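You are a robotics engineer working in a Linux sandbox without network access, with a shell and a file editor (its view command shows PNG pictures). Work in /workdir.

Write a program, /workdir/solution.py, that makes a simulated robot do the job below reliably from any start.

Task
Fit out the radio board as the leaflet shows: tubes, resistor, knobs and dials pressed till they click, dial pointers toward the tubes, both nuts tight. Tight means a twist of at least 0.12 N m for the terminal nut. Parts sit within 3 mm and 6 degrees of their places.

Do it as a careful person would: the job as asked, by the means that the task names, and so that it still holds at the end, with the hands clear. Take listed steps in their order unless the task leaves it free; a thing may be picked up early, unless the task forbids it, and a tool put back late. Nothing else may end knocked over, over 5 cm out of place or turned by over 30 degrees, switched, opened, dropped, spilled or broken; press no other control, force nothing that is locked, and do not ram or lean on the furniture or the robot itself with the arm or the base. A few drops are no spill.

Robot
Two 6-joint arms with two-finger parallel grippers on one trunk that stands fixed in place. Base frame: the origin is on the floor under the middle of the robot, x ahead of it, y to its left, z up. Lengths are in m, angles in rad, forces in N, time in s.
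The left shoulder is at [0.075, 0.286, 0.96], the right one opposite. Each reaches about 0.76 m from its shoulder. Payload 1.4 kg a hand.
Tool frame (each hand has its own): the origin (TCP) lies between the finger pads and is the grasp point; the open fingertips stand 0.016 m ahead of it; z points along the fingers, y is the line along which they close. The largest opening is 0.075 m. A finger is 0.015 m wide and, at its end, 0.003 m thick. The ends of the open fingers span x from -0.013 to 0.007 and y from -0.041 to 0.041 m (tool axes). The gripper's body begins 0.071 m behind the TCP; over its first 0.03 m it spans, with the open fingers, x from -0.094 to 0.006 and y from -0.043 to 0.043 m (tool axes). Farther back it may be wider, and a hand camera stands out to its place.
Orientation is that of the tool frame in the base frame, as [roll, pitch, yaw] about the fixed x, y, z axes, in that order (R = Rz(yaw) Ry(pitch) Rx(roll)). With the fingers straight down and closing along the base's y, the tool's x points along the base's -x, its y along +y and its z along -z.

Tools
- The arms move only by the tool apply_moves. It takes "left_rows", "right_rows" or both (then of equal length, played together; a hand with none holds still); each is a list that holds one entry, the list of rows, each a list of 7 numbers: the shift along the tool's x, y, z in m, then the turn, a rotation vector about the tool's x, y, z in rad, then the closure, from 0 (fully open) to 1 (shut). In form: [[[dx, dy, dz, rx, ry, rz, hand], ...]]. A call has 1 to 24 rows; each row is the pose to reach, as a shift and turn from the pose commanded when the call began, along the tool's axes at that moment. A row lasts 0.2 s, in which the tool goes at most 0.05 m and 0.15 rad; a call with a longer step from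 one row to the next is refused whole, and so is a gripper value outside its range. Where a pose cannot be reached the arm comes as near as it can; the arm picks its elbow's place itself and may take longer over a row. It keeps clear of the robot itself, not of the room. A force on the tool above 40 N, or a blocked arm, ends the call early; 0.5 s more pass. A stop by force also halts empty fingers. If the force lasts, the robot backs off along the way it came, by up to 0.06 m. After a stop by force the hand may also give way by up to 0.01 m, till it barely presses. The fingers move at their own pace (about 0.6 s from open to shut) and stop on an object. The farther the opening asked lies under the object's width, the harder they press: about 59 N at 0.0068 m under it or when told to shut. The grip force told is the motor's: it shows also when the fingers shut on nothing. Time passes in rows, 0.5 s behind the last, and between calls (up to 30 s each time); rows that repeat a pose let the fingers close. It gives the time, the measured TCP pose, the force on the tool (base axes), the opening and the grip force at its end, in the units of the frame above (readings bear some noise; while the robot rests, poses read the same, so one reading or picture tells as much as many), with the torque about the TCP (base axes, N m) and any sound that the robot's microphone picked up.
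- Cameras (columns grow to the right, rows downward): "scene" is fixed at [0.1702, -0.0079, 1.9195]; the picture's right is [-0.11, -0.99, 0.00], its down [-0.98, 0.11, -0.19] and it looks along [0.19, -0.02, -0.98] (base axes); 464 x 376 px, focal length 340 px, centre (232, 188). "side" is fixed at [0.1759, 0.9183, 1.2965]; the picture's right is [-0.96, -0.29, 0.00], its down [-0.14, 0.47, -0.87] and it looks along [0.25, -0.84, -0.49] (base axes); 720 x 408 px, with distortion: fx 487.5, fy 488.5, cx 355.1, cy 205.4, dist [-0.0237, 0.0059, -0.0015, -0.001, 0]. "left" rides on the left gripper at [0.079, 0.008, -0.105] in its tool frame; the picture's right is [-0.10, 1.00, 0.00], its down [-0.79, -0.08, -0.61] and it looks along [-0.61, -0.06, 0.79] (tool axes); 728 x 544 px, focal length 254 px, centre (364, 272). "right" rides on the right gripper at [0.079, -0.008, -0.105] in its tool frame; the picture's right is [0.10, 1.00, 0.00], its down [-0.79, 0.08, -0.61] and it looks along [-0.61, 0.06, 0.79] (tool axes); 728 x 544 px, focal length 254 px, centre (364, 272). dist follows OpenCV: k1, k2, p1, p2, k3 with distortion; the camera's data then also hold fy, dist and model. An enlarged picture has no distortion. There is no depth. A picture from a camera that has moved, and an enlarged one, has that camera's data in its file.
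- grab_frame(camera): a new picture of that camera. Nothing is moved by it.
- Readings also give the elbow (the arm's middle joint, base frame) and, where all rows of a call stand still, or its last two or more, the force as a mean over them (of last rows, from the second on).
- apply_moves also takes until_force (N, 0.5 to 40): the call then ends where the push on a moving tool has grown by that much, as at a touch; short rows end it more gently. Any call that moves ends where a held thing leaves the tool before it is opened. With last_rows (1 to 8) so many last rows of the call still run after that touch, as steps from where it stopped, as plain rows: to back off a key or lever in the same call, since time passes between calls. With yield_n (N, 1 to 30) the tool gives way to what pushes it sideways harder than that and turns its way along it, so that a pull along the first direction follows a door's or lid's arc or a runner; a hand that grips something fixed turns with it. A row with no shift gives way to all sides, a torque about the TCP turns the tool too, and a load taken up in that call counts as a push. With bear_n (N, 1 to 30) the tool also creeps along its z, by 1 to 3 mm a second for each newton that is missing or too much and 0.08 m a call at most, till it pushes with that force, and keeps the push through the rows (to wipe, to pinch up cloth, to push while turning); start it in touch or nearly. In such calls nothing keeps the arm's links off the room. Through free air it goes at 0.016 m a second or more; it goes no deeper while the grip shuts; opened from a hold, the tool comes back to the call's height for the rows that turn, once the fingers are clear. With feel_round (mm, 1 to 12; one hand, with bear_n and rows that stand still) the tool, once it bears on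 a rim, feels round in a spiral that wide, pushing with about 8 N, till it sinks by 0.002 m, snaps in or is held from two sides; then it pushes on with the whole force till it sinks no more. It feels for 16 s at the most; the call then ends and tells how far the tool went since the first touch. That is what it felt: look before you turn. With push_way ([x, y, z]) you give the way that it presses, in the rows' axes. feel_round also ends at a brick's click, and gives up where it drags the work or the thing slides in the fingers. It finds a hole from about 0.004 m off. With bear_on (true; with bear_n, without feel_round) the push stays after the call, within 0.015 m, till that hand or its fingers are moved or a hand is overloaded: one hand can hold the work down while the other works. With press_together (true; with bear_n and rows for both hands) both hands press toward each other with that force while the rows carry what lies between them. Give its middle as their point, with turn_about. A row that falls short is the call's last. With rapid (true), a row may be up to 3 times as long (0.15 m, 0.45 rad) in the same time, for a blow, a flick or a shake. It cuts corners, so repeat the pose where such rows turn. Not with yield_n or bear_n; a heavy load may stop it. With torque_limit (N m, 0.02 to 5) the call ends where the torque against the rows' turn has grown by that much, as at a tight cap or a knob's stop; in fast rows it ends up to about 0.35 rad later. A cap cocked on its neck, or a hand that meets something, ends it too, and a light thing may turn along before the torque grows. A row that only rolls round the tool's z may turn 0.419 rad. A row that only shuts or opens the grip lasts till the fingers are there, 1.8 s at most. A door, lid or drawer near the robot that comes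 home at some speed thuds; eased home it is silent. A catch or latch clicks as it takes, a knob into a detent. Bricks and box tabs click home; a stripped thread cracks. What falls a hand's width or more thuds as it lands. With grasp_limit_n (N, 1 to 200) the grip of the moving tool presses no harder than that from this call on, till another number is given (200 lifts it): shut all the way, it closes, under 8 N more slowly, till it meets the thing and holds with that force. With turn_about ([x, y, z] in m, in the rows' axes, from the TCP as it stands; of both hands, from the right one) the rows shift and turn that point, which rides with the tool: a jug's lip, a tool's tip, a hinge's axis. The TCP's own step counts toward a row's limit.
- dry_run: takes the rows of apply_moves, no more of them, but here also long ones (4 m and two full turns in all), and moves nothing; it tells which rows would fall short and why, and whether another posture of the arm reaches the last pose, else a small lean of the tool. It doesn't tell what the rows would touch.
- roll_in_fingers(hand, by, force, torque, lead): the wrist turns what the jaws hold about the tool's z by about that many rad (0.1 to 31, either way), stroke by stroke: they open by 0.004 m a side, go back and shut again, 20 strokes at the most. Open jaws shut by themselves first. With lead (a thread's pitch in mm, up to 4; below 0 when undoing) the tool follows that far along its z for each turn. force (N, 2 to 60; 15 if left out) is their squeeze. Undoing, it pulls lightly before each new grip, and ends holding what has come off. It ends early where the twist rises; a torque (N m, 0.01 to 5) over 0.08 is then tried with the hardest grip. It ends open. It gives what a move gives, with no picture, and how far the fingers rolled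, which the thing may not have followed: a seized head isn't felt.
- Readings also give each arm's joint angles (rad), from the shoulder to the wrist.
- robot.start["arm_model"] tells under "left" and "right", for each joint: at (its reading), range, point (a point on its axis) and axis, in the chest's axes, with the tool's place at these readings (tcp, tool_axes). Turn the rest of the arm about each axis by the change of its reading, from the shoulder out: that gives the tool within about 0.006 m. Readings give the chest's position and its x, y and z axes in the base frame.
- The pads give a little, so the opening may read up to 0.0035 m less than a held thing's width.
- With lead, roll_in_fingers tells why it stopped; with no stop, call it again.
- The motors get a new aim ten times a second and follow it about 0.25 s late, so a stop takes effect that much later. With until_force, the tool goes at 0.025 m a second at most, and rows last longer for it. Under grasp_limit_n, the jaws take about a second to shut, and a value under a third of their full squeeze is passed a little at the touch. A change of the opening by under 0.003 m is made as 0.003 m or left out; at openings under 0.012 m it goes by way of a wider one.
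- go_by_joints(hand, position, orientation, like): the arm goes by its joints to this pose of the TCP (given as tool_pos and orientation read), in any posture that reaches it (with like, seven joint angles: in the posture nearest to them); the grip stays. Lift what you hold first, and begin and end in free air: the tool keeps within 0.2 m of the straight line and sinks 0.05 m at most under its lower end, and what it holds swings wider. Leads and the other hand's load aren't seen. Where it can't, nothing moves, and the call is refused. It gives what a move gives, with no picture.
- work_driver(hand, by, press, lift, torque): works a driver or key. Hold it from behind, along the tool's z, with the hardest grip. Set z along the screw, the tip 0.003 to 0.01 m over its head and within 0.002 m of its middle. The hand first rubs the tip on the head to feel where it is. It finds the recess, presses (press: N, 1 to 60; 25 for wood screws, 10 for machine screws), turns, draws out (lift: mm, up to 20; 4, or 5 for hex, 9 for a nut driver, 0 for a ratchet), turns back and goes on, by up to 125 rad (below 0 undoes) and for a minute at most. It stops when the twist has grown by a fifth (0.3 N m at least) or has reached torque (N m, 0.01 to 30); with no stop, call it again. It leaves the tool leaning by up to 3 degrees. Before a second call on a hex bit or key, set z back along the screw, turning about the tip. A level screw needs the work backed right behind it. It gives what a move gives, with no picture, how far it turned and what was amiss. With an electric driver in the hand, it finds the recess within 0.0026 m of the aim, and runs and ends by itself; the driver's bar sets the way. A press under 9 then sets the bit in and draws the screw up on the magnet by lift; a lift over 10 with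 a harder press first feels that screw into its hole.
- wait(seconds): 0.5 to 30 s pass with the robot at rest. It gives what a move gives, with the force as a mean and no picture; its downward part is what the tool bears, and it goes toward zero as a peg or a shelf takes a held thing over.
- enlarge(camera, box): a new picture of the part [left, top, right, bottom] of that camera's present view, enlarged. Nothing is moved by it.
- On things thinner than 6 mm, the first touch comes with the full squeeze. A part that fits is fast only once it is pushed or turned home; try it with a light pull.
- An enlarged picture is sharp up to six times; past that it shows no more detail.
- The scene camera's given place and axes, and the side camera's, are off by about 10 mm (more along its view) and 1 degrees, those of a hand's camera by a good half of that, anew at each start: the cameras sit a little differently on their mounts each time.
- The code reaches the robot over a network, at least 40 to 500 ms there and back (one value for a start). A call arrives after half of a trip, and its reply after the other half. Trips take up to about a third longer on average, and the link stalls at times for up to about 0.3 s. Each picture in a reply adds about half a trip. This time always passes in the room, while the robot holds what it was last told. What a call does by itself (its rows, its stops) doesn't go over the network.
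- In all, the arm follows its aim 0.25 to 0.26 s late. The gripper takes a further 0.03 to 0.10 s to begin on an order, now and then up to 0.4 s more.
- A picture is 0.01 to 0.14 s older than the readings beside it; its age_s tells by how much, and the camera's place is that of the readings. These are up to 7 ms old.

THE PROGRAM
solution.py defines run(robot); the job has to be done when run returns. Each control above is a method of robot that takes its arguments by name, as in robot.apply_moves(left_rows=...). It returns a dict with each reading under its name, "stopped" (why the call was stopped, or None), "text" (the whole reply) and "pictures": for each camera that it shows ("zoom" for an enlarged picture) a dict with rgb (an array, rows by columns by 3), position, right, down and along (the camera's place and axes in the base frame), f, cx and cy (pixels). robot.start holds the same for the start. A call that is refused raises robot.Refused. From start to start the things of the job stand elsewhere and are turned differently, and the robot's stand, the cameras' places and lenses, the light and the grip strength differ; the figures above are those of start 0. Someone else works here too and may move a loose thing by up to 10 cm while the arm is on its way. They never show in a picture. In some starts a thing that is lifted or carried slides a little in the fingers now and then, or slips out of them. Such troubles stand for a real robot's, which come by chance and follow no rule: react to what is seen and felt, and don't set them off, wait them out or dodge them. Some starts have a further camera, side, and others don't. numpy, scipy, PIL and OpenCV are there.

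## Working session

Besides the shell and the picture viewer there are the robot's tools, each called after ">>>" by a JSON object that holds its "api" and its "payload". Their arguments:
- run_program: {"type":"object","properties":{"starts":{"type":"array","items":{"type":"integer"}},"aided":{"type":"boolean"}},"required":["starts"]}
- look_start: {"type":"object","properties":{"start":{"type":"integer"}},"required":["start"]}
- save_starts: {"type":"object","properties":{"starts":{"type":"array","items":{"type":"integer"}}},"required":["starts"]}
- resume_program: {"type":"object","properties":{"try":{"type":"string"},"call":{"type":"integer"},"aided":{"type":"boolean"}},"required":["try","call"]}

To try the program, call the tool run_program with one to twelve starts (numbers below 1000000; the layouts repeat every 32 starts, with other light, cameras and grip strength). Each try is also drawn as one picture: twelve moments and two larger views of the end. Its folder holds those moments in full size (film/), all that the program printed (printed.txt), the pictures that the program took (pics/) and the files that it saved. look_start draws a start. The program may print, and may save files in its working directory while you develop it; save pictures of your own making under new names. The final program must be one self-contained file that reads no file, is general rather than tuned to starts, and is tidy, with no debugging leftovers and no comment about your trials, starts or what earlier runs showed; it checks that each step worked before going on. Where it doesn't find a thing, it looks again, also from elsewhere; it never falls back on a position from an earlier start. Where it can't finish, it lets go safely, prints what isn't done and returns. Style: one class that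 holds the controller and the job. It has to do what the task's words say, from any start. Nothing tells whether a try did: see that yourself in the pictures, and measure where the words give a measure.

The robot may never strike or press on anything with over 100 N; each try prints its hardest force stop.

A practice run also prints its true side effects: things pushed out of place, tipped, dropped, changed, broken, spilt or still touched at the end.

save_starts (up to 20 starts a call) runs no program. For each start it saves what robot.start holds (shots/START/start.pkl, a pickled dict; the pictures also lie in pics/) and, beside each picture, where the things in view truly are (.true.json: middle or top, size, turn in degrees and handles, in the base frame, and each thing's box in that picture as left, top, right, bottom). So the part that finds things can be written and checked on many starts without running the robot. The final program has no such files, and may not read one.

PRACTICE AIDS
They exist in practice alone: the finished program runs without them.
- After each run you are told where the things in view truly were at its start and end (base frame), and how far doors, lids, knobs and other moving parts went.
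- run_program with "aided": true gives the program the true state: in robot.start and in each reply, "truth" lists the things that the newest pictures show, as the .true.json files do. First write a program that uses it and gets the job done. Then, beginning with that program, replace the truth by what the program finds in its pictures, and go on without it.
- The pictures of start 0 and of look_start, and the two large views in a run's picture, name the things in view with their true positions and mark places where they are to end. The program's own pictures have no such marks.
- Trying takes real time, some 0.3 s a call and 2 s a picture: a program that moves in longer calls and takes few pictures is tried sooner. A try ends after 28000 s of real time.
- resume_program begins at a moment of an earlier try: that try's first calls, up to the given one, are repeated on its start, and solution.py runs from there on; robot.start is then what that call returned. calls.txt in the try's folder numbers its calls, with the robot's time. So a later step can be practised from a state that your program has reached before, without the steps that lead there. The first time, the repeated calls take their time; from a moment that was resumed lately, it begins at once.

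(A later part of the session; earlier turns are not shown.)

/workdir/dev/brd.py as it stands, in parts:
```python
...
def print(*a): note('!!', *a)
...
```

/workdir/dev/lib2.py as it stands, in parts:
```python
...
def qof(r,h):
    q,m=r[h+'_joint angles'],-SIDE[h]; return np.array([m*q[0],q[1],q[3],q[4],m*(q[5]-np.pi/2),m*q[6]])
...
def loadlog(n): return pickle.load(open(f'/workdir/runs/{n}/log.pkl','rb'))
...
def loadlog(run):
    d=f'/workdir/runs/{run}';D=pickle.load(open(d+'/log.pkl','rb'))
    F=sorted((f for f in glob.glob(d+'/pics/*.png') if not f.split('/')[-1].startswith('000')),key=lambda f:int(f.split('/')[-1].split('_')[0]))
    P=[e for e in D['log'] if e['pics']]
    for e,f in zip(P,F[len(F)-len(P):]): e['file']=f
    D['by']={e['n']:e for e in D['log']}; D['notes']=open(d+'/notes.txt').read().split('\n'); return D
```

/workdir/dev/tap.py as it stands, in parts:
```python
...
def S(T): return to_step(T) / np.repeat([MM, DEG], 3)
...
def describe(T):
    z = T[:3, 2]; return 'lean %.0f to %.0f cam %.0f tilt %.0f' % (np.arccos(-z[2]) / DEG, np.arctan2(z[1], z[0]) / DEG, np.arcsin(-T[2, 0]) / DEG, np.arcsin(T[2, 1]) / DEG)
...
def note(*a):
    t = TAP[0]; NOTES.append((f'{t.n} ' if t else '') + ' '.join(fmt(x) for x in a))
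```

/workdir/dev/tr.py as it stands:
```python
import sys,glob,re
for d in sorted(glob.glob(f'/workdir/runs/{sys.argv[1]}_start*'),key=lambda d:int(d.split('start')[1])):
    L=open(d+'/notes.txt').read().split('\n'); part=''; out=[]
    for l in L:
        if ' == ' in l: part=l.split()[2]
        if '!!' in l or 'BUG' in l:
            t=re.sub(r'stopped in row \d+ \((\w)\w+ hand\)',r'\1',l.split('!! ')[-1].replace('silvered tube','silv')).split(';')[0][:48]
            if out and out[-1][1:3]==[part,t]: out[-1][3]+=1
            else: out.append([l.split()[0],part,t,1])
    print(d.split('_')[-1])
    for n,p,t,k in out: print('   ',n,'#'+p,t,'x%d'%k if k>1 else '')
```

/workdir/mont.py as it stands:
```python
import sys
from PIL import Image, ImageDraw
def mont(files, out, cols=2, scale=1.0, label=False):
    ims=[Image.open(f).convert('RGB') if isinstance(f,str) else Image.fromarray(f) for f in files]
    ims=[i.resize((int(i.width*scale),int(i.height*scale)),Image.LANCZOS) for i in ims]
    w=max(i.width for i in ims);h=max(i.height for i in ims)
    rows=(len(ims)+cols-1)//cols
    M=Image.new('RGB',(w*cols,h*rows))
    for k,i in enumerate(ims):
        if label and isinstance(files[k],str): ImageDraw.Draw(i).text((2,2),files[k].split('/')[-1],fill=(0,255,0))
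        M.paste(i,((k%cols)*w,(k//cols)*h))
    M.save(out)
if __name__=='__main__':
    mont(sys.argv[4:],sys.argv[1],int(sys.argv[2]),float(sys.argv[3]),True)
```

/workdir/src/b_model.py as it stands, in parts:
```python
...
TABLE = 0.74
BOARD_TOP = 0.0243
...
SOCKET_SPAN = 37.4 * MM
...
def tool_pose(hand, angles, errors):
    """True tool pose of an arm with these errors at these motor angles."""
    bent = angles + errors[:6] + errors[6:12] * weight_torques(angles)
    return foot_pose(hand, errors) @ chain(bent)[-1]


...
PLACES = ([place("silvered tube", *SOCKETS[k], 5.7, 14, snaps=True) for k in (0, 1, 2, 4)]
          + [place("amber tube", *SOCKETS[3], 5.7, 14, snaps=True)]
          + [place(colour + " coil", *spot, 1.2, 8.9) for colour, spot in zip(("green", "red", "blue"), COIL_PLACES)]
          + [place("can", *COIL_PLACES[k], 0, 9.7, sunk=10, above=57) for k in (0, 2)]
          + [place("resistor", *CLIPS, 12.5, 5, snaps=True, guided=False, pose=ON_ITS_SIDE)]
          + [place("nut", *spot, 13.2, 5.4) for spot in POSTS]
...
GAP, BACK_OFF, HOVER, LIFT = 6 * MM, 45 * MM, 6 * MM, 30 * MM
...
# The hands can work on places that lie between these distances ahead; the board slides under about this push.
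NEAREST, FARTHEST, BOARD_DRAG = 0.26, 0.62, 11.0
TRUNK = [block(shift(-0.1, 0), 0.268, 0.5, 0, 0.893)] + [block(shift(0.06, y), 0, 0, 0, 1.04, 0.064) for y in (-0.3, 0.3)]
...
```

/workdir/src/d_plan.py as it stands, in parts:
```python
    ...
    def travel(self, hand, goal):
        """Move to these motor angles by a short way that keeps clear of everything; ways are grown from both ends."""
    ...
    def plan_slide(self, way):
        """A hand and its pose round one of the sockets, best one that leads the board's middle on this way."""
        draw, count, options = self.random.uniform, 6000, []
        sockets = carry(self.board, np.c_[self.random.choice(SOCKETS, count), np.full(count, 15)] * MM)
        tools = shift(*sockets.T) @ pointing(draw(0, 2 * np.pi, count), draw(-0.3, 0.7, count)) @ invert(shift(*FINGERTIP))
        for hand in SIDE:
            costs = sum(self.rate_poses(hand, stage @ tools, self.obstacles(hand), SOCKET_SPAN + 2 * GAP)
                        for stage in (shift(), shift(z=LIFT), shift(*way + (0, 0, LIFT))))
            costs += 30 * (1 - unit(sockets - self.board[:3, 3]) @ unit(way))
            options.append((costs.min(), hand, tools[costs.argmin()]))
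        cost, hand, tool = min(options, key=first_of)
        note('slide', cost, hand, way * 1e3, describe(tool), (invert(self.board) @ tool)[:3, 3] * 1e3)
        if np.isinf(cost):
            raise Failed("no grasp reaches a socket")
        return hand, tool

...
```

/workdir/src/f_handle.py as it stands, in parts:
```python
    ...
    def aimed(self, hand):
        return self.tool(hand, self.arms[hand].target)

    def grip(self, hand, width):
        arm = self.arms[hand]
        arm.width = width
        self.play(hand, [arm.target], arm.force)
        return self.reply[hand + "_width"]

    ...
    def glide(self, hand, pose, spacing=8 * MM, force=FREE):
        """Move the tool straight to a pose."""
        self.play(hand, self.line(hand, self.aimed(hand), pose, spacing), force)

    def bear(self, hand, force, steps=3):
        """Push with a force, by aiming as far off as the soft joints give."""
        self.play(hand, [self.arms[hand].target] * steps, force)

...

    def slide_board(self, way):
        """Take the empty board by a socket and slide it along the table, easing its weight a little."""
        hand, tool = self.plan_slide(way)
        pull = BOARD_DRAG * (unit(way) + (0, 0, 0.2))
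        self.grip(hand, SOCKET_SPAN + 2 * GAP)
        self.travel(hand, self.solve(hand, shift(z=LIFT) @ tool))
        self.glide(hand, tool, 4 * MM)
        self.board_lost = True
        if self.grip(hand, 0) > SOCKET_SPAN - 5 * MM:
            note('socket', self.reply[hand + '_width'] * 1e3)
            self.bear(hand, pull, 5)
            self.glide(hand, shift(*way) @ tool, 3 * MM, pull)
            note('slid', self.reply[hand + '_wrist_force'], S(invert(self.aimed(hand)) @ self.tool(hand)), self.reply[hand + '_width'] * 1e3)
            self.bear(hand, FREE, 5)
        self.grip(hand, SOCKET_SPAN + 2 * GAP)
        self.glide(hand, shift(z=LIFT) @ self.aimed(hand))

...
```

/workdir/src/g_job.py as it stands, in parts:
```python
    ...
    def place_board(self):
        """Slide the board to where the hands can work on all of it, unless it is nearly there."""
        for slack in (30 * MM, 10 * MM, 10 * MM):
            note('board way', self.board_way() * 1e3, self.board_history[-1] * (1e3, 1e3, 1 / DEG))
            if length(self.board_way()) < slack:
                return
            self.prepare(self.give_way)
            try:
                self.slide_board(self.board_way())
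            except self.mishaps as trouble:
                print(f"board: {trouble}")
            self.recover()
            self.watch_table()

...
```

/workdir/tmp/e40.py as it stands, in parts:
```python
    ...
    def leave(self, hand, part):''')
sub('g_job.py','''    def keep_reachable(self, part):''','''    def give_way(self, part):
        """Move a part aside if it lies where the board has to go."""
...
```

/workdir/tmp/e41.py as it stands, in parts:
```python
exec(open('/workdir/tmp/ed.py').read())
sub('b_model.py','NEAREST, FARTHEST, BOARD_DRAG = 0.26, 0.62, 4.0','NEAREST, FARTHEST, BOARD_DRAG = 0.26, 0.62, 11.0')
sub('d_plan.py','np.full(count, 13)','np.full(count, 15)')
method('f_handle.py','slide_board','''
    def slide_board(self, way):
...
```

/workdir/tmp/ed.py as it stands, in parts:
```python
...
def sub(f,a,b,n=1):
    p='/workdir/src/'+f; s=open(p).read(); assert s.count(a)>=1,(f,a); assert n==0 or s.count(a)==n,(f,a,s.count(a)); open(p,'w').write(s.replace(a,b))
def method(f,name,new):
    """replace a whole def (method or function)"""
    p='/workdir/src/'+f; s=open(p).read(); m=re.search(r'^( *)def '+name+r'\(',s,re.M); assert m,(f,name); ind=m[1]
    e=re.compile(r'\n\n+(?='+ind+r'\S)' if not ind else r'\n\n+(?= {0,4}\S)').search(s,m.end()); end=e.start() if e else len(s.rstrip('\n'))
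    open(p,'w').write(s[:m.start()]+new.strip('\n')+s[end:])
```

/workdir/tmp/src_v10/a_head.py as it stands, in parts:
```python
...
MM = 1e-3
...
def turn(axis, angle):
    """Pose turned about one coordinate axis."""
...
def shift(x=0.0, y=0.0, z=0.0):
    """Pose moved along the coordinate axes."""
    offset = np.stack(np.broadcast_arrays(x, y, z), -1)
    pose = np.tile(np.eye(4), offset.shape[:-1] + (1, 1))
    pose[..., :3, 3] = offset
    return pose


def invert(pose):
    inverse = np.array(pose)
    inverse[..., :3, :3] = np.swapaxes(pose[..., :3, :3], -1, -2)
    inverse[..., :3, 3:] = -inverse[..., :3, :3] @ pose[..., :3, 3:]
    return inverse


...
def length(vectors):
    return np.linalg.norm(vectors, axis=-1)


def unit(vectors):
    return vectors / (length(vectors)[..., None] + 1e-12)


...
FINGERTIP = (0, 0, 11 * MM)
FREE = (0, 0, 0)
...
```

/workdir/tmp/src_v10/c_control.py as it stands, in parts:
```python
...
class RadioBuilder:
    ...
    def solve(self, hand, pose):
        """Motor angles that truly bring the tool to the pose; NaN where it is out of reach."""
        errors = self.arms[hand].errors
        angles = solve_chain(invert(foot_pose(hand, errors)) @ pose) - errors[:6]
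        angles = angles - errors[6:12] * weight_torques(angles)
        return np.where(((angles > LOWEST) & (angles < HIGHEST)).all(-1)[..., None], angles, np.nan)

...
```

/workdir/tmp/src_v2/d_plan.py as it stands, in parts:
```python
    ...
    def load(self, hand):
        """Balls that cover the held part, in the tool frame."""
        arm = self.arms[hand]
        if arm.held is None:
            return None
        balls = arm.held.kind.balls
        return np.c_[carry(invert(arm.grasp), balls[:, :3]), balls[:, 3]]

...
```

```bash
cd /workdir && grep -E "board way|slide|socket|slid|!!|BUG" runs/038_start23/notes.txt | tail -14
```

```text
71 board way [32.5 0.0 0.0] [381.4 -31.6 1.4]
71 slide 4.42 left [32.5 0.0 0.0] lean 28 to -7 cam 28 tilt 0 [134.9 64.8 24.7]
75 socket 44.80
77 !! board: stopped in row 15 (left hand): the held thing left the tool; the commanded pose is now the measured one
83 board way [31.9 0.0 0.0] [382.3 -31.9 1.0]
83 slide 4.33 left [31.9 0.0 0.0] lean 30 to 2 cam 30 tilt 0 [134.4 63.9 24.5]
87 socket 36.70
89 slid (-16.40 1.80 -0.80) [2.1 -0.4 -4.1 -0.1 0.8 0.2] 36.70
97 board way [17.3 0.0 0.0] [401.1 -32.5 -1.8]
97 slide 3.76 left [17.3 0.0 0.0] lean 31 to -9 cam 31 tilt 0 [134.5 64.7 24.5]
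101 socket 36.50
102 !! board: stopped in row 5 (left hand): the arm was blocked; the commanded pose is now the measured one
```

```bash
cd /workdir && python - <<'E'
exec(open('/workdir/dev/lib2.py').read())
for run in ('037_start23','038_start23'):
  D=loadlog(run); E=D['arms']['left'].errors
  for e in D['log']:
    r=e['reply']
    if 72<e['n']<104 and 'left_tool_pos' in r and r['left_tool_pos'][2]<.82:
        x,y,yaw=D['board'][0]; B=shift(x,y,TABLE+BOARD_TOP)@turn(Z,yaw); T=invert(B)@tool_pose('left',qof(r,'left'),E)
        print(e['n'],(T@np.r_[FINGERTIP,1])[:3]*1e3,describe(T),r.get('left_width'),r.get('left_wrist_force'),r.get('stopped'),r.get('heard'))
E
```

```text
74 [138.76  63.99  12.52] lean 28 to -9 cam 28 tilt -0 0.0493 [0.8, -1.3, 0.8] None None
75 [138.98  65.1   11.47] lean 27 to -9 cam 27 tilt 0 0.0448 [-1.1, 1.4, 0.4] None None
76 [138.33  64.52  10.01] lean 28 to -9 cam 28 tilt 0 0.0499 [-1.2, 1.8, -0.3] None None
85 [138.92  63.83  12.06] lean 30 to 0 cam 30 tilt -0 0.0499 [-1.6, 1.1, 1.9] None None
86 [138.22  63.92  15.73] lean 30 to 1 cam 30 tilt 0 0.0367 [1.1, -1.0, 3.0] None None
87 [139.95  66.65  15.88] lean 30 to 2 cam 30 tilt 0 0.0367 [2.8, -4.0, 2.1] None None
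88 [141.61  67.53  15.5 ] lean 24 to 3 cam 24 tilt 1 0.0369 [-14.8, 3.9, 5.9] None None
89 [139.81  65.79  15.11] lean 23 to 3 cam 23 tilt 1 0.0369 [-13.6, 6.7, 6.5] None None
90 [172.07  58.69  22.86] lean 31 to -1 cam 31 tilt -1 0.0499 [-1.5, 0.3, 2.2] None None
99 [140.18  62.42  13.34] lean 30 to -4 cam 30 tilt 0 0.0499 [5.2, -4.2, 0.8] None None
100 [135.41  62.9   15.77] lean 29 to -3 cam 29 tilt 0 0.0367 [-1.3, 0.9, 3.7] None None
101 [137.7   65.75  16.13] lean 29 to -3 cam 29 tilt 0 0.0367 [-3.1, -0.4, 3.8] None None
102 [138.92  67.42  15.64] lean 23 to -2 cam 23 tilt 1 0.0367 [-14.3, 3.6, 7.7] None None
103 [138.33  66.81  15.2 ] lean 23 to -2 cam 23 tilt 1 0.0367 [-6.2, -0.1, 6.9] None None
74 [139.21  63.91  14.16] lean 28 to -9 cam 28 tilt 0 0.0493 [0.9, 0.2, 1.3] None None
75 [139.61  64.18  12.47] lean 28 to -9 cam 28 tilt 0 0.0448 [1.8, 0.0, 0.9] None None
76 [156.69  66.04  20.66] lean 32 to -7 cam 32 tilt 0 0.036 [-12.3, 2.7, -2.6] None None
86 [140.64  62.65  15.21] lean 30 to 1 cam 30 tilt -0 0.0491 [0.4, -0.9, 2.1] None None
87 [140.78  63.12  14.94] lean 30 to 1 cam 30 tilt 0 0.0367 [-1.8, 2.7, 1.9] None None
88 [146.32  68.57  16.89] lean 31 to 2 cam 31 tilt 0 0.0367 [-12.1, 3.3, -0.1] None None
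89 [169.38  61.47  16.99] lean 30 to 1 cam 30 tilt 0 0.0367 [-16.4, 1.8, -0.8] None None
90 [165.45  58.28  15.22] lean 29 to -0 cam 29 tilt -0 0.0367 [2.8, -4.8, 2.2] None None
91 [166.07  59.79  13.46] lean 29 to 1 cam 29 tilt 0 0.0497 [-2.3, 1.0, 1.2] None None
100 [162.16  54.47  14.62] lean 30 to -10 cam 30 tilt 0 0.0497 [-0.2, -0.6, 1.0] None None
101 [162.02  54.67  14.16] lean 30 to -10 cam 30 tilt 0 0.0365 [-0.5, 0.4, 1.2] None None
102 [163.35  57.19  15.1 ] lean 30 to -10 cam 30 tilt 0 0.0365 [2.4, -1.5, -1.4] stopped in row 5 (left hand): the arm was blocked; the commanded pose is now the measured one None
103 [162.63  56.36  14.61] lean 30 to -10 cam 30 tilt 0 0.0365 [0.5, -0.3, -0.8] None None
```

```bash
cd /workdir && cat > tmp/e42.py <<'E'
exec(open('/workdir/tmp/ed.py').read())
sub('d_plan.py','np.full(count, 15)','np.full(count, 17)')
method('f_handle.py','slide_board','''
    def slide_board(self, way):
        """Take the empty board by a socket and slide it along the table, easing its weight a little."""
        hand, tool = self.plan_slide(way)
        self.grip(hand, SOCKET_SPAN + 2 * GAP)
        self.travel(hand, self.solve(hand, shift(z=LIFT) @ tool))
        self.glide(hand, tool, 4 * MM)
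        self.board_lost = True
        if self.grip(hand, 0) > SOCKET_SPAN - 5 * MM:
            note('socket', self.reply[hand + '_width'] * 1e3)
            self.glide(hand, shift(*way) @ tool, length(way) / 23, BOARD_DRAG * (unit(way) + (0, 0, 0.2)))
            note('slid', self.reply[hand + '_wrist_force'], S(invert(self.aimed(hand)) @ self.tool(hand)), self.reply[hand + '_width'] * 1e3)
            self.bear(hand, FREE, 5)
        self.grip(hand, SOCKET_SPAN + 2 * GAP)
        self.glide(hand, shift(z=LIFT) @ self.aimed(hand))
''')
sub('g_job.py','for slack in (30 * MM, 10 * MM, 10 * MM):','for slack in (28 * MM, *[12 * MM] * 4):')
sub('b_model.py','NEAREST, FARTHEST, BOARD_DRAG = 0.26, 0.62, 11.0','NEAREST, FARTHEST, BOARD_DRAG = 0.26, 0.615, 12.0')
E
python tmp/e42.py && ./mk.sh full && python - <<'E'
import glob,pickle,numpy as np
exec(open('/workdir/dev/lib2.py').read())
for d in sorted(glob.glob('/workdir/runs/03[1345]_start*')):
    try: D=pickle.load(open(d+'/log.pkl','rb'))
    except Exception: continue
    x,y,yaw=D['board'][0]; B=shift(x,y,0)@turn(Z,yaw); a=(B@np.array([s.seat for s in PLACES]))[:,0,3]
    if a.min()<.27 or a.max()>.59: print(d,a.min().round(3),a.max().round(3))
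E
```

```text
/workdir/runs/031_start69 0.233 0.401
/workdir/runs/031_start77 0.466 0.606
/workdir/runs/031_start80 0.237 0.38
/workdir/runs/033_start101 0.233 0.402
/workdir/runs/033_start109 0.466 0.607
/workdir/runs/033_start112 0.237 0.38
Traceback (most recent call last):
  File "<stdin>", line 6, in <module>
IndexError: list index out of range
```

```bash
cd /workdir && cat > tmp/e43.py <<'E'
exec(open('/workdir/tmp/ed.py').read())
sub('g_job.py','for slack in (28 * MM, *[12 * MM] * 4):','for slack in np.array([20, 8, 8, 12, 12]) * MM:')
sub('b_model.py','NEAREST, FARTHEST, BOARD_DRAG = 0.26, 0.615, 12.0','NEAREST, FARTHEST, BOARD_DRAG = 0.25, 0.615, 12.0')
E
python tmp/e43.py && ./mk.sh full
```

```text
(no output)
```

>>> {"api": "run_program", "payload": {"starts": [52,53,54,55,56,57,58,59,60,61,62,63]}}

```text
start 52: the program ran to its end; ended at 2468 s after 1313 calls; force stops 0; side effects: none; picture: runs/039_start52/film.png
truly, at the start (base frame, m): radio board middle [0.379, 0.035, 0.762], turned -90.0 degrees; green coil middle [0.339, -0.445, 0.768], turned 87.0 degrees; red coil middle [0.399, -0.246, 0.768], turned -135.0 degrees; blue coil middle [0.646, -0.277, 0.768], turned 93.0 degrees; copper shield can middle [0.461, 0.566, 0.773], turned -132.0 degrees; copper shield can middle [0.259, 0.354, 0.773], turned -149.0 degrees; silvered amplifier tube middle [0.564, 0.257, 0.758], turned -14.0 degrees; silvered amplifier tube middle [0.263, 0.472, 0.758], turned 92.0 degrees; silvered amplifier tube middle [0.546, -0.051, 0.758], turned 145.0 degrees; amber detector tube middle [0.562, 0.14, 0.758], turned -55.0 degrees; silvered amplifier tube middle [0.358, 0.408, 0.758], turned -7.0 degrees; tuning dial middle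 [0.225, -0.389, 0.752], turned -36.0 degrees; tuning dial middle [0.425, -0.414, 0.752], turned 25.0 degrees; rheostat knob middle [0.238, -0.072, 0.75], turned 142.0 degrees; rheostat knob middle [0.231, -0.145, 0.75], turned 35.0 degrees; terminal nut middle [0.222, 0.033, 0.746], turned 128.0 degrees
truly, at the end (base frame, m): radio board middle [0.379, 0.036, 0.762], turned -91.0 degrees; green coil middle [0.38, 0.141, 0.794], turned 89.0 degrees; red coil middle [0.379, 0.035, 0.794], turned -86.0 degrees; blue coil middle [0.378, -0.069, 0.794], turned 90.0 degrees; copper shield can middle [0.379, 0.141, 0.797], turned -150.0 degrees; copper shield can middle [0.378, -0.069, 0.797], turned -7.0 degrees; silvered amplifier tube middle [0.444, 0.105, 0.815], turned 148.0 degrees; silvered amplifier tube middle [0.442, -0.105, 0.815], turned 169.0 degrees; silvered amplifier tube middle [0.445, 0.175, 0.815], turned -176.0 degrees; amber detector tube middle [0.443, -0.035, 0.815], turned 172.0 degrees; silvered amplifier tube middle [0.443, 0.035, 0.815], turned 134.0 degrees; tuning dial middle [0.317, -0.014, 0.78], turned -89.0 degrees; tuning dial middle [0.318, 0.086, 0.78], turned -89.0 degrees; rheostat knob middle [0.31, 0.149, 0.778], turned 96.0 degrees; rheostat knob middle [0.308, -0.077, 0.778], turned 51.0 degrees; terminal nut middle [0.378, 0.204, 0.779], turned -68.0 degrees
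not done [] troubles 3 bugs 0

start 53: the simulator could not run this start; take another

start 54: the simulator could not run this start; take another

start 55: the program ran to its end; ended at 2852 s after 1570 calls; force stops 0; side effects: none; picture: runs/039_start55/film.png
truly, at the start (base frame, m): radio board middle [0.39, -0.032, 0.762], turned 1.0 degrees; green coil middle [0.482, -0.48, 0.768], turned 66.0 degrees; red coil middle [0.356, -0.262, 0.768], turned -99.0 degrees; blue coil middle [0.4, -0.388, 0.768], turned -131.0 degrees; copper shield can middle [0.316, 0.326, 0.773], turned 51.0 degrees; copper shield can middle [0.265, 0.432, 0.773], turned 166.0 degrees; silvered amplifier tube middle [0.467, 0.165, 0.758], turned 83.0 degrees; silvered amplifier tube middle [0.569, 0.267, 0.758], turned 111.0 degrees; silvered amplifier tube middle [0.233, 0.192, 0.758], turned -22.0 degrees; amber detector tube middle [0.353, 0.183, 0.758], turned 107.0 degrees; silvered amplifier tube middle [0.57, 0.186, 0.758], turned 16.0 degrees; tuning dial middle [0.317, -0.387, 0.752], turned -26.0 degrees; tuning dial middle [0.68, -0.362, 0.752], turned 33.0 degrees; rheostat knob middle [0.358, -0.183, 0.75], turned 19.0 degrees; rheostat knob middle [0.227, -0.409, 0.75], turned -5.0 degrees; terminal nut middle [0.375, -0.452, 0.746], turned 71.0 degrees
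truly, at the end (base frame, m): radio board middle [0.422, -0.034, 0.762], turned -3.0 degrees; green coil middle [0.317, -0.029, 0.794], turned 179.0 degrees; red coil middle [0.422, -0.035, 0.794], turned 178.0 degrees; blue coil middle [0.527, -0.039, 0.794], turned -4.0 degrees; copper shield can middle [0.318, -0.029, 0.797], turned 29.0 degrees; copper shield can middle [0.527, -0.039, 0.797], turned 86.0 degrees; silvered amplifier tube middle [0.286, 0.036, 0.815], turned 79.0 degrees; silvered amplifier tube middle [0.565, 0.023, 0.815], turned 118.0 degrees; silvered amplifier tube middle [0.356, 0.033, 0.815], turned 51.0 degrees; amber detector tube middle [0.495, 0.026, 0.815], turned 74.0 degrees; silvered amplifier tube middle [0.426, 0.03, 0.815], turned 65.0 degrees; tuning dial middle [0.469, -0.099, 0.78], turned -4.0 degrees; tuning dial middle [0.37, -0.094, 0.78], turned -7.0 degrees; rheostat knob middle [0.306, -0.099, 0.778], turned -130.0 degrees; rheostat knob middle [0.532, -0.11, 0.778], turned -158.0 degrees; terminal nut middle [0.252, -0.092, 0.779], turned -92.0 degrees
not done [] troubles 5 bugs 0

start 56: the program ran to its end; ended at 2138 s after 988 calls; force stops 0; side effects: none; picture: runs/039_start56/film.png
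truly, at the start (base frame, m): radio board middle [0.347, -0.059, 0.762], turned -89.0 degrees; green coil middle [0.512, -0.525, 0.768], turned 143.0 degrees; red coil middle [0.369, -0.342, 0.768], turned 158.0 degrees; blue coil middle [0.393, -0.507, 0.768], turned -10.0 degrees; copper shield can middle [0.242, 0.232, 0.773], turned -142.0 degrees; copper shield can middle [0.289, 0.413, 0.773], turned -5.0 degrees; silvered amplifier tube middle [0.643, 0.231, 0.758], turned 29.0 degrees; silvered amplifier tube middle [0.33, 0.212, 0.758], turned 157.0 degrees; silvered amplifier tube middle [0.487, 0.466, 0.758], turned 14.0 degrees; amber detector tube middle [0.527, 0.133, 0.758], turned 112.0 degrees; silvered amplifier tube middle [0.632, 0.35, 0.758], turned -30.0 degrees; tuning dial middle [0.357, -0.44, 0.752], turned 74.0 degrees; tuning dial middle [0.642, -0.46, 0.752], turned -154.0 degrees; rheostat knob middle [0.537, -0.118, 0.75], turned 27.0 degrees; rheostat knob middle [0.288, -0.431, 0.75], turned -145.0 degrees; terminal nut middle [0.573, -0.315, 0.746], turned -52.0 degrees
truly, at the end (base frame, m): radio board middle [0.347, -0.059, 0.762], turned -89.0 degrees; green coil middle [0.344, 0.045, 0.794], turned -89.0 degrees; red coil middle [0.346, -0.059, 0.794], turned -88.0 degrees; blue coil middle [0.349, -0.164, 0.794], turned 91.0 degrees; copper shield can middle [0.345, 0.046, 0.797], turned -4.0 degrees; copper shield can middle [0.348, -0.164, 0.797], turned -131.0 degrees; silvered amplifier tube middle [0.411, -0.058, 0.815], turned 143.0 degrees; silvered amplifier tube middle [0.408, 0.082, 0.815], turned 100.0 degrees; silvered amplifier tube middle [0.409, 0.012, 0.815], turned 160.0 degrees; amber detector tube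 middle [0.412, -0.128, 0.815], turned -168.0 degrees; silvered amplifier tube middle [0.414, -0.198, 0.815], turned 71.0 degrees; tuning dial middle [0.284, -0.011, 0.78], turned -87.0 degrees; tuning dial middle [0.286, -0.111, 0.78], turned -91.0 degrees; rheostat knob middle [0.274, 0.052, 0.778], turned 23.0 degrees; rheostat knob middle [0.279, -0.174, 0.778], turned 22.0 degrees; terminal nut middle [0.34, 0.109, 0.779], turned 33.0 degrees
not done [] troubles 0 bugs 0

start 57: the program ran to its end; ended at 2066 s after 938 calls; force stops 0; side effects: none; picture: runs/039_start57/film.png
truly, at the start (base frame, m): radio board middle [0.491, -0.039, 0.762], turned -90.0 degrees; green coil middle [0.339, -0.428, 0.768], turned -3.0 degrees; red coil middle [0.654, -0.31, 0.768], turned 164.0 degrees; blue coil middle [0.47, -0.355, 0.768], turned 16.0 degrees; copper shield can middle [0.328, 0.115, 0.773], turned -62.0 degrees; copper shield can middle [0.361, 0.204, 0.773], turned -70.0 degrees; silvered amplifier tube middle [0.79, 0.214, 0.758], turned -100.0 degrees; silvered amplifier tube middle [0.693, 0.161, 0.758], turned 123.0 degrees; silvered amplifier tube middle [0.405, 0.374, 0.758], turned 29.0 degrees; amber detector tube middle [0.712, 0.38, 0.758], turned -45.0 degrees; silvered amplifier tube middle [0.676, 0.07, 0.758], turned 29.0 degrees; tuning dial middle [0.419, -0.284, 0.752], turned -84.0 degrees; tuning dial middle [0.477, -0.453, 0.752], turned -112.0 degrees; rheostat knob middle [0.672, -0.478, 0.75], turned -175.0 degrees; rheostat knob middle [0.57, -0.516, 0.75], turned 1.0 degrees; terminal nut middle [0.514, -0.526, 0.746], turned 11.0 degrees
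truly, at the end (base frame, m): radio board middle [0.49, -0.039, 0.762], turned -90.0 degrees; green coil middle [0.49, 0.066, 0.794], turned 92.0 degrees; red coil middle [0.49, -0.038, 0.794], turned -91.0 degrees; blue coil middle [0.49, -0.144, 0.794], turned 90.0 degrees; copper shield can middle [0.489, -0.144, 0.797], turned 176.0 degrees; copper shield can middle [0.489, 0.067, 0.797], turned 3.0 degrees; silvered amplifier tube middle [0.554, -0.039, 0.815], turned 115.0 degrees; silvered amplifier tube middle [0.553, 0.101, 0.815], turned 137.0 degrees; silvered amplifier tube middle [0.554, -0.179, 0.815], turned 157.0 degrees; amber detector tube middle [0.554, -0.109, 0.815], turned -53.0 degrees; silvered amplifier tube middle [0.554, 0.031, 0.815], turned 163.0 degrees; tuning dial middle [0.428, 0.011, 0.78], turned -91.0 degrees; tuning dial middle [0.428, -0.089, 0.78], turned -92.0 degrees; rheostat knob middle [0.42, -0.152, 0.778], turned -170.0 degrees; rheostat knob middle [0.419, 0.074, 0.778], turned 91.0 degrees; terminal nut middle [0.486, 0.129, 0.779], turned 100.0 degrees
not done [] troubles 0 bugs 0

start 58: the program ran to its end; ended at 2263 s after 1011 calls; force stops 0; side effects: none; picture: runs/039_start58/film.png
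truly, at the start (base frame, m): radio board middle [0.485, 0.05, 0.762], turned -90.0 degrees; green coil middle [0.47, -0.195, 0.768], turned 27.0 degrees; red coil middle [0.646, -0.046, 0.768], turned -156.0 degrees; blue coil middle [0.763, -0.25, 0.768], turned 44.0 degrees; copper shield can middle [0.331, 0.284, 0.773], turned 72.0 degrees; copper shield can middle [0.408, 0.376, 0.773], turned 137.0 degrees; silvered amplifier tube middle [0.677, 0.364, 0.758], turned -141.0 degrees; silvered amplifier tube middle [0.595, 0.567, 0.758], turned -63.0 degrees; silvered amplifier tube middle [0.316, 0.175, 0.758], turned -133.0 degrees; amber detector tube middle [0.642, 0.069, 0.758], turned 165.0 degrees; silvered amplifier tube middle [0.642, 0.222, 0.758], turned 64.0 degrees; tuning dial middle [0.492, -0.372, 0.752], turned 154.0 degrees; tuning dial middle [0.408, -0.342, 0.752], turned -157.0 degrees; rheostat knob middle [0.707, -0.362, 0.75], turned 178.0 degrees; rheostat knob middle [0.354, -0.175, 0.75], turned -73.0 degrees; terminal nut middle [0.347, -0.082, 0.746], turned -105.0 degrees
truly, at the end (base frame, m): radio board middle [0.485, 0.05, 0.762], turned -90.0 degrees; green coil middle [0.484, 0.154, 0.794], turned 90.0 degrees; red coil middle [0.485, 0.05, 0.794], turned 90.0 degrees; blue coil middle [0.485, -0.055, 0.794], turned 90.0 degrees; copper shield can middle [0.484, -0.054, 0.797], turned 14.0 degrees; copper shield can middle [0.485, 0.154, 0.797], turned 166.0 degrees; silvered amplifier tube middle [0.548, 0.12, 0.815], turned -146.0 degrees; silvered amplifier tube middle [0.549, 0.05, 0.815], turned 178.0 degrees; silvered amplifier tube middle [0.549, -0.09, 0.815], turned 171.0 degrees; amber detector tube middle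 [0.549, -0.02, 0.815], turned -126.0 degrees; silvered amplifier tube middle [0.548, 0.19, 0.815], turned 74.0 degrees; tuning dial middle [0.422, 0.1, 0.78], turned -91.0 degrees; tuning dial middle [0.423, 0.0, 0.78], turned -91.0 degrees; rheostat knob middle [0.414, 0.163, 0.778], turned -148.0 degrees; rheostat knob middle [0.415, -0.063, 0.778], turned -7.0 degrees; terminal nut middle [0.481, 0.218, 0.779], turned -72.0 degrees
not done [] troubles 0 bugs 0

start 59: the simulator could not run this start; take another

start 60: the simulator could not run this start; take another

start 61: the program did not end by itself; ended at 134 s after 71 calls; force stops 0; side effects: none; picture: runs/039_start61/film.png
truly, at the start (base frame, m): radio board middle [0.385, 0.05, 0.762], turned -90.0 degrees; green coil middle [0.29, -0.351, 0.768], turned -78.0 degrees; red coil middle [0.556, 0.074, 0.768], turned 108.0 degrees; blue coil middle [0.355, -0.279, 0.768], turned -123.0 degrees; copper shield can middle [0.236, 0.144, 0.773], turned 85.0 degrees; copper shield can middle [0.343, 0.316, 0.773], turned 70.0 degrees; silvered amplifier tube middle [0.239, 0.33, 0.758], turned -102.0 degrees; silvered amplifier tube middle [0.326, 0.492, 0.758], turned 7.0 degrees; silvered amplifier tube middle [0.541, 0.166, 0.758], turned 85.0 degrees; amber detector tube middle [0.427, 0.583, 0.758], turned -34.0 degrees; silvered amplifier tube middle [0.548, 0.276, 0.758], turned 165.0 degrees; tuning dial middle [0.31, -0.428, 0.752], turned 123.0 degrees; tuning dial middle [0.594, -0.351, 0.752], turned -99.0 degrees; rheostat knob middle [0.225, -0.134, 0.75], turned -25.0 degrees; rheostat knob middle [0.324, -0.189, 0.75], turned -64.0 degrees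; terminal nut middle [0.433, -0.21, 0.746], turned -27.0 degrees
truly, at the end (base frame, m): radio board middle [0.385, 0.05, 0.762], turned -90.0 degrees; green coil middle [0.29, -0.351, 0.768], turned -78.0 degrees; red coil middle [0.556, 0.074, 0.768], turned 108.0 degrees; blue coil middle [0.355, -0.279, 0.768], turned -123.0 degrees; copper shield can middle [0.236, 0.144, 0.773], turned 85.0 degrees; copper shield can middle [0.343, 0.316, 0.773], turned 70.0 degrees; silvered amplifier tube middle [0.239, 0.33, 0.758], turned -102.0 degrees; silvered amplifier tube middle [0.326, 0.492, 0.758], turned 7.0 degrees; silvered amplifier tube middle [0.541, 0.166, 0.758], turned 85.0 degrees; amber detector tube middle [0.427, 0.583, 0.758], turned -34.0 degrees; silvered amplifier tube middle [0.548, 0.276, 0.758], turned 165.0 degrees; tuning dial middle [0.31, -0.428, 0.752], turned 123.0 degrees; tuning dial middle [0.594, -0.351, 0.752], turned -99.0 degrees; rheostat knob middle [0.225, -0.134, 0.75], turned -25.0 degrees; rheostat knob middle [0.324, -0.189, 0.75], turned -64.0 degrees; terminal nut middle [0.433, -0.21, 0.746], turned -27.0 degrees

start 62: the simulator could not run this start; take another

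start 63: the program ran to its end; ended at 2084 s after 860 calls; force stops 0; side effects: none; picture: runs/039_start63/film.png
truly, at the start (base frame, m): radio board middle [0.382, 0.001, 0.762], turned -77.0 degrees; green coil middle [0.31, -0.269, 0.768], turned -35.0 degrees; red coil middle [0.367, -0.376, 0.755], turned 87.0 degrees; blue coil middle [0.194, -0.416, 0.768], turned 158.0 degrees; copper shield can middle [0.307, 0.511, 0.773], turned -34.0 degrees; copper shield can middle [0.262, 0.331, 0.773], turned 171.0 degrees; silvered amplifier tube middle [0.421, 0.496, 0.758], turned 61.0 degrees; silvered amplifier tube middle [0.618, 0.408, 0.758], turned -67.0 degrees; silvered amplifier tube middle [0.214, 0.43, 0.758], turned 27.0 degrees; amber detector tube middle [0.353, 0.287, 0.79], turned -88.0 degrees; silvered amplifier tube middle [0.532, 0.278, 0.758], turned -103.0 degrees; tuning dial middle [0.538, -0.3, 0.752], turned 79.0 degrees; tuning dial middle [0.627, -0.411, 0.752], turned -37.0 degrees; rheostat knob middle [0.324, -0.48, 0.75], turned 74.0 degrees; rheostat knob middle [0.182, -0.243, 0.75], turned -95.0 degrees; terminal nut middle [0.282, -0.345, 0.746], turned -3.0 degrees
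truly, at the end (base frame, m): radio board middle [0.381, 0.001, 0.762], turned -77.0 degrees; green coil middle [0.359, 0.104, 0.794], turned -77.0 degrees; red coil middle [0.381, 0.001, 0.794], turned -77.0 degrees; blue coil middle [0.359, -0.068, 0.779], turned 132.0 degrees; copper shield can middle [0.404, -0.1, 0.797], turned -124.0 degrees; copper shield can middle [0.359, 0.104, 0.797], turned -32.0 degrees; silvered amplifier tube middle [0.429, 0.083, 0.815], turned 173.0 degrees; silvered amplifier tube middle [0.474, -0.122, 0.815], turned -178.0 degrees; silvered amplifier tube middle [0.444, 0.015, 0.815], turned -162.0 degrees; amber detector tube middle [0.459, -0.053, 0.815], turned -82.0 degrees; silvered amplifier tube middle [0.414, 0.152, 0.815], turned 56.0 degrees; tuning dial middle [0.538, -0.3, 0.752], turned 79.0 degrees; tuning dial middle [0.627, -0.411, 0.752], turned -37.0 degrees; rheostat knob middle [0.324, -0.48, 0.75], turned 74.0 degrees; rheostat knob middle [0.182, -0.243, 0.75], turned -95.0 degrees; terminal nut middle [0.282, -0.345, 0.746], turned -3.0 degrees
not done [10, 11, 12, 13, 14, 15, 16] troubles 11 bugs 0
```

```bash
cd /workdir; ls runs | grep 039; ls -la runs/039_start61 | head -20; cat runs/039_start61/printed.txt | tail; tail -3 runs/039_start61/calls.txt; free -m; df -h /workdir /tmp; du -sh runs; dmesg 2>/dev/null | tail -5; ps aux --sort=-rss | head -5
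```

```text
039_start52
039_start53
039_start54
039_start55
039_start56
039_start57
039_start58
039_start59
039_start60
039_start61
039_start62
039_start63
total 1692
drwxr-xr-x   4 agent agent    4096 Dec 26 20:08 .
drwxr-xr-x 133 agent agent    4096 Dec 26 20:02 ..
-rw-r--r--   1 agent agent    1462 Jan  1  1970 calls.txt
drwxr-xr-x   2 agent agent    4096 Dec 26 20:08 film
-rw-r--r--   1 agent agent 1572239 Jan  1  1970 film.png
drwxr-xr-x   2 agent agent    4096 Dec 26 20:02 pics
-rw-r--r--   1 agent agent       0 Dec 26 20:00 printed.txt
-rw-r--r--   1 agent agent  135873 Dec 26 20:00 solution.py
69 131.0 s enlarge
70 133.4 s apply_moves
71 133.5 s enlarge
               total        used        free      shared  buff/cache   available
Mem:            3984         413        2874          13         958        3571
Swap:              0           0           0
Filesystem      Size  Used Avail Use% Mounted on
/dev/vda        252G   20G   62G  25% /
/dev/vda        252G   20G   62G  25% /
17G	runs
USER       PID %CPU %MEM    VSZ   RSS TTY      STAT START   TIME COMMAND
root         1  0.6  0.3  67600 15536 ?        S<Ll 03:55   6:26 /process_api --firecracker-init --addr 0.0.0.0:2024 --max-ws-buffer-size 32768 --block-local-connections --log-vsock-port 5002 --control-vsock-port 5001 --listen-vsock-port 2024 --tcp-readiness-only --auth-required
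agent    18535  0.0  0.1   7112  4224 ?        R    20:59   0:00 ps aux --sort=-rss
agent      445  0.0  0.0   6324  3560 ?        Ss   03:55   0:01 bash /dev/fd/3
```

```bash
cd /workdir && python dev/tr.py 039
```

```text
start52
    307 #4 amber tube: l: the held thing left the tool 
    907 #12 nut: r: the held thing left the tool 
    959 #12 nut: l: the held thing left the tool 
    1313 #17 The radio is fitted out. Traceback (most recent call last):
  File "/workdir/dev/tr.py", line 3, in <module>
    L=open(d+'/notes.txt').read().split('\n'); part=''; out=[]
      ~~~~^^^^^^^^^^^^^^^^
FileNotFoundError: [Errno 2] No such file or directory: '/workdir/runs/039_start53/notes.txt'
```

```bash
cd /workdir && for s in 52 53 54 55 56 57 58 59 60 61 62 63; do echo "$s: $(ls runs/039_start$s | tr '\n' ' ' | cut -c1-90) | $(ls runs/039_start$s/pics 2>/dev/null | wc -l) | $(stat -c %y runs/039_start$s | cut -c12-19) $(ls -t runs/039_start$s/pics 2>/dev/null | head -1) $(stat -c %y runs/039_start$s/pics 2>/dev/null| cut -c12-19)"; done; cat src/b_search.py | sed -n 1,45p;  sed -n 108,257p src/b_search.py
```

```text
52: calls.txt ck_1140.pkl ck_1172.pkl ck_1215.pkl ck_123.pkl ck_1249.pkl ck_1305.pkl ck_178.pk | 844 | 20:51:58 000_left.json 20:50:55
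53: pics printed.txt solution.py  | 68 | 20:01:31 000_left.json 20:03:21
54: pics printed.txt solution.py  | 66 | 20:00:55 000_left.json 20:02:45
55: calls.txt ck_1163.pkl ck_117.pkl ck_1426.pkl ck_1462.pkl ck_1494.pkl ck_1530.pkl ck_1563.p | 778 | 20:58:30 000_left.json 20:57:19
56: calls.txt ck_108.pkl ck_143.pkl ck_204.pkl ck_288.pkl ck_338.pkl ck_380.pkl ck_418.pkl ck_ | 594 | 20:46:05 000_left.json 20:45:15
57: calls.txt ck_126.pkl ck_184.pkl ck_243.pkl ck_279.pkl ck_332.pkl ck_374.pkl ck_414.pkl ck_ | 586 | 20:45:16 000_left.json 20:44:25
58: calls.txt ck_1004.pkl ck_155.pkl ck_190.pkl ck_249.pkl ck_320.pkl ck_355.pkl ck_392.pkl ck | 610 | 20:47:18 000_left.json 20:46:37
59: pics printed.txt solution.py  | 66 | 20:01:24 000_left.json 20:03:16
60: pics printed.txt solution.py  | 66 | 20:01:28 000_left.json 20:03:24
61: calls.txt film film.png pics printed.txt solution.py  | 66 | 20:08:08 000_left.json 20:02:58
62: pics printed.txt solution.py  | 66 | 20:01:31 000_left.json 20:03:22
63: calls.txt ck_184.pkl ck_238.pkl ck_268.pkl ck_326.pkl ck_382.pkl ck_415.pkl ck_494.pkl ck_ | 644 | 20:44:29 000_left.json 20:43:38


# Searching the table. Tints are differences from the wood in brightness, red over green and blue over green.
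TINT = np.float32([(0.12, 0.12, 0.12), (1, -1, 0), (0, -1, 1)])
TINTS = {"dark": (-0.16, -0.08, 0.1), "grey": (0, -0.09, 0.11), "pale": (0.1, -0.08, 0.06),
         "green": (-0.07, -0.42, -0.13), "red": (-0.09, 0.45, 0.04), "blue": (-0.05, -0.24, 0.38),
         "copper": (-0.12, 0.32, -0.4), "amber": (0.02, 0.12, -0.26), "yellow": (0, -0.02, -0.25)}
WARMTH = {"amber tube": (0.42, 2), "silvered tube": (-1, 0.3)}
GLASS = np.array(grid(np.linspace(-10, 10, 5), np.linspace(-10, 10, 5), np.linspace(45, 75, 7))).T * MM
RACKS = ((125, 195, 14), (52, 185, 10), (36, 56, 12))
AROUND = np.array([turn(Z, 2.4 * k) @ shift(6.5 * MM * k ** 0.5) @ turn(Z, np.pi * k + 0.3 * (k % 3 - 1) - 2.4 * k)
                   for k in range(1, 13)])
LEAFLET = turn(Y, 30 * DEG) @ shift(0.2), 0.2, 0.212, 0, 0.3


def overhead(views, height, feature):
    """Mean over the views of a feature of their colours, mapped at a height over the table."""
    total, weights = 0, 0.3
    for view in views:
        pixels = map_pixels(view, TABLE + height)
        nearness = np.float32(0.4 / length(MAP - view.pose[:3, 3])) ** 3
        weight = nearness * (cv2.erode(sample(view.clear, pixels), np.ones((5, 5))) == 255)
        total = total + weight * feature(view, np.log(sample(blurred(view, 0.7), pixels) + 1e-3))
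        weights = weights + weight
    return total / weights


def slopes(views, height, channels, faint):
    """Map of the way, as a complex number, in which a mix of the colour channels rises."""
    def feature(_, colours):
        along, across = np.gradient(blur(colours @ np.float32(channels), 0.8))
        return (along + 1j * across) / np.sqrt(along ** 2 + across ** 2 + faint ** 2)
    return overhead(views, height, feature)


def spot_outline(slope, edges, yaws, allowed):
    """Pose on the table at which the slope rises most clearly across all these edges, and how clearly."""
    inward = 1j * (edges[:, 3] + 1j * edges[:, 4])

    def terms_at(yaw):
        rises = {way: (slope * np.complex64(np.exp(-1j * yaw) / way)).real for way in set(inward)}
        return [(rises[way], *edge[:2]) for way, edge in zip(inward, edges)]
    return match(terms_at, np.multiply(yaws, DEG), allowed, 1)[0]




def spot_parts(maps, kind_of_part, rest, room, count):
    """Likely places of a part that rests in this way, judged by its tints alone: scores and poses to try."""
    terms, cells, bare = [], kind_of_part.radius / CELL, np.float32(room > 10 * MM)
    for along, names in kind_of_part.looks:
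        x, y, z, _ = rest @ (0, 0, along * MM, 1)
        level = maps[min(maps, key=lambda height: abs(height - z))]
        inside, around = np.minimum(sum(level[name] for name in names.split()), 1), np.minimum(sum(level.values()), 1)
        around = blur(around * bare, 1.8 * cells) / (blur(bare, 1.8 * cells) + 0.05)
        terms.append((blur(inside * bare, 0.45 * cells) - 0.6 * around, x, y))
    yaws = [0.0] if is_upright(rest) else np.arange(0, 360, 10) * DEG
    ends = np.linspace(0, 2 * np.pi, 1 if is_upright(rest) else 8 if kind_of_part.extras else 2, endpoint=False)
    return [(score, pose @ turn(Z, ends) @ rest)
            for score, pose in match(lambda _: terms, yaws, room > 0.6 * kind_of_part.radius, count) if score > 0.02]


def best_views(views, kind_of_part, pose):
    corners = corners_of(kind_of_part, pose)
    return sorted((view for view in views if (sample(view.clear, project(view, corners)[None]) == 255).sum() > 4),
                  key=lambda view: length(eye_in(view, pose)) / view.focal)[:3]


def off_colour(views, kind_of_part, pose):
    """By how much a tube's glass is too warm or too cold in colour for its kind; their shapes are all alike."""
    views = best_views(views, kind_of_part, pose)
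    if not views or kind_of_part.name not in WARMTH:
        return 0.0
    colours = np.hstack([sample(view.image, project(view, carry(pose, GLASS))[None]) for view in views])
    warmth = np.median(np.log(colours + 1e-3) @ (1, 0, -1))
    return min(abs(warmth - np.clip(warmth, *WARMTH[kind_of_part.name])), 0.3)


def check_part(views, kind_of_part, pose):
    """Fit a part's outline in the views that show it best: the share of its edges that were found, and its pose."""
    views, share = best_views(views, kind_of_part, pose), 0.0
    for spread, reaches in ((10, (14, 9, 5, 3)), (5, (8, 4, 2))):
        if views:
            prior = resting(kind_of_part, pose, spread, 0.3, 0.2, 1.5 * spread)
            fits = [fit_edges([view], lambda eye: solid_edges(kind_of_part.solid, eye, np.array(SHINY), 1.5 * MM),
                              pose, prior, reaches, 0.5 * MM) for view in views]
            steps = [to_step(invert(pose) @ settle_spin(kind_of_part, fit.pose, pose)) for fit in fits]
            shares = np.array([fit.share for fit in fits])
            pose, share = pose @ to_pose(np.average(steps, 0, shares ** 6 + 1e-12)), shares.mean()
        if share < 0.3:
            break
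    return share, pose


def search_parts(views, maps, kind_of_part, table, taken, doubt, count, least):
    """The most convincing poses of so many parts of a kind, or of fewer if no more have the least merit."""
    leads, chosen, taken = [], [], list(taken)

    def is_wanted(pose):
        room = gap_to(taken, carry(pose, kind_of_part.balls[:, :3]))
        return len(chosen) < count and (room > 0.6 * kind_of_part.balls[:, 3]).all()

    def choose(needed):
        for merit, _, pose in sorted(leads, key=first_of, reverse=True):
            if merit > needed and is_wanted(pose):
                chosen.append(pose)
                taken.extend(blocks_of(kind_of_part, pose))

    def judge(score, guesses):
        share, pose = max((check_part(views, kind_of_part, guess) for guess in guesses), key=first_of)
        against = doubt.flat[length(MAP - middle_of(kind_of_part, pose)).argmin()] + off_colour(views, kind_of_part, pose)
        leads.append((share + min(score, 0.3) - against, score, pose))
        choose(0.95)

    for rest in kind_of_part.rests:
        for score, guesses in spot_parts(maps, kind_of_part, rest, room_on_map(taken) * table, 4 * count + 14):
            if len(chosen) < count:
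                judge(score, guesses)
    choose(0.8)
    # Tints alone can miss a shiny part by its whole width, so the best leads left are tried all round.
    for _, score, pose in [lead for lead in sorted(leads, key=first_of, reverse=True) if is_wanted(lead[2])][:16]:
        middle = shift(*middle_of(kind_of_part, pose))
        if is_wanted(pose):
            judge(score, middle @ AROUND @ invert(middle) @ pose)
    choose(least)
    return chosen


def compare_views(before, after):
    """Images of how much has changed in a fixed view, and of how much of that stands out from the ground now."""
    old, new, near = blurred(before, 0.7), blurred(after, 0.7), np.ones((3, 3))
    old = old * np.median(new / old, (0, 1))
    change = length(np.maximum(np.maximum(new - cv2.dilate(old, near), cv2.erode(old, near) - new), 0))
    change = np.minimum(change, 0.15) * np.where(after.clear == 255, np.float32(1), 0.3)
    return change, np.minimum(change, length(new - cv2.medianBlur(np.uint8(new * 250), 31) / np.float32(250)))


def change_on(view, change, part):
    """Mean change over a part's outline."""
    spokes = 0.7 * np.vstack([np.eye(3), -np.eye(3)])
    points = part.kind.balls[:, None, :3] + part.kind.balls[:, None, 3:] * spokes
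    return sample(change, project(view, carry(part.pose, points))).mean()


def spot_arrivals(arrivals, kind_of_part):
    """Up to three points, clearest first, at which a map shows something new of about a part's size."""
    size = max(kind_of_part.radius, kind_of_part.height / 2)
    level, points = blur(arrivals, 0.3 * size / CELL), []
    while level.max() > 0.004 and len(points) < 3:
        points.append(MAP[np.unravel_index(level.argmax(), level.shape)])
        level = level * (length(MAP - points[-1]) > size + 0.025)
    return points


def overlap(kind_of_part, poses, things):
    """How deep the core of a part at these poses lies in other things."""
    core = np.minimum(kind_of_part.balls[:, 3], kind_of_part.height / 4)
    return (core - gap_to(things, carry(poses, kind_of_part.balls[:, :3]))).max(-1)


def find_pose(views, kind_of_part, point, things, racks):
    """Share and pose of a part that lies anyhow near a point: on the table, on other things or against them."""
    def edges_for(eye):
        return solid_edges(kind_of_part.solid, eye, np.array(SHINY), max(kind_of_part.radius / 7, 1.5 * MM))

    def merit(fit):
        return fit.count - 0.4 * fit.sought if overlap(kind_of_part, fit.pose, things) < 3 * MM else -np.inf

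    def narrow(poses, *stages):
        fits = []
        for spreads, reaches, kept in stages:
            fits = sorted((fit_edges(views, edges_for, pose, resting(kind_of_part, pose, *spreads), reaches, 0.7 * MM)
                           for pose in poses), key=merit, reverse=True)[:kept]
            poses = [fit.pose for fit in fits]
        return fits

    def scatter(rests, radius):
        count = 1 + int(4 * (radius / (15 * MM)) ** 2)
        spots = radius * np.sqrt(np.arange(count) / count) * np.exp(2.4j * np.arange(count)) + point[0] + 1j * point[1]
        return [shift(spot.real, spot.imag, TABLE) @ turn(Z, yaw + k) @ rest for k, spot in enumerate(spots) for rest in rests
                for yaw in np.linspace(0, 2 * np.pi, max(1, round(11 * length(rest[:2, 2]))), endpoint=False)]

    def is_borne(pose):
        return (gap_to(things + racks, carry(pose, kind_of_part.balls[:, :3])) - kind_of_part.balls[:, 3]).min() < 4 * MM

    rests = [*laid(kind_of_part, kind_of_part.tilts[:, 0]), *kind_of_part.rests[2:]]
    level = narrow(scatter(rests, 12 * MM + 0.35 * kind_of_part.height),
                   ((10, 0.5, 0.3, 14), (14, 8), 30), ((5, 1, 0.4, 8), (7, 4), 8), ((3, 1, 0.4, 5), (4, 2), 1))
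    stacks = [shift(z=np.arange(20) * 3 * MM) @ pose for pose in scatter(laid(kind_of_part, np.arange(0, 181, 30) * DEG), 16 * MM)]
    raised = [stack[np.argmax(overlap(kind_of_part, stack, things + racks) < 0)] for stack in stacks]
    leaning = narrow(filter(is_borne, raised),
                     ((10, 6, 12, 12), (14, 8), 50), ((5, 4, 8, 8), (7, 4), 20), ((3, 3, 5, 5), (4, 2), 10))
    options = [(merit(fit) + 0.04 * fit.sought, fit) for fit in level] + [(merit(fit), fit) for fit in leaning if is_borne(fit.pose)]
    score, fit = max(options, key=first_of)
    return fit.share * np.isfinite(score), fit.pose
```

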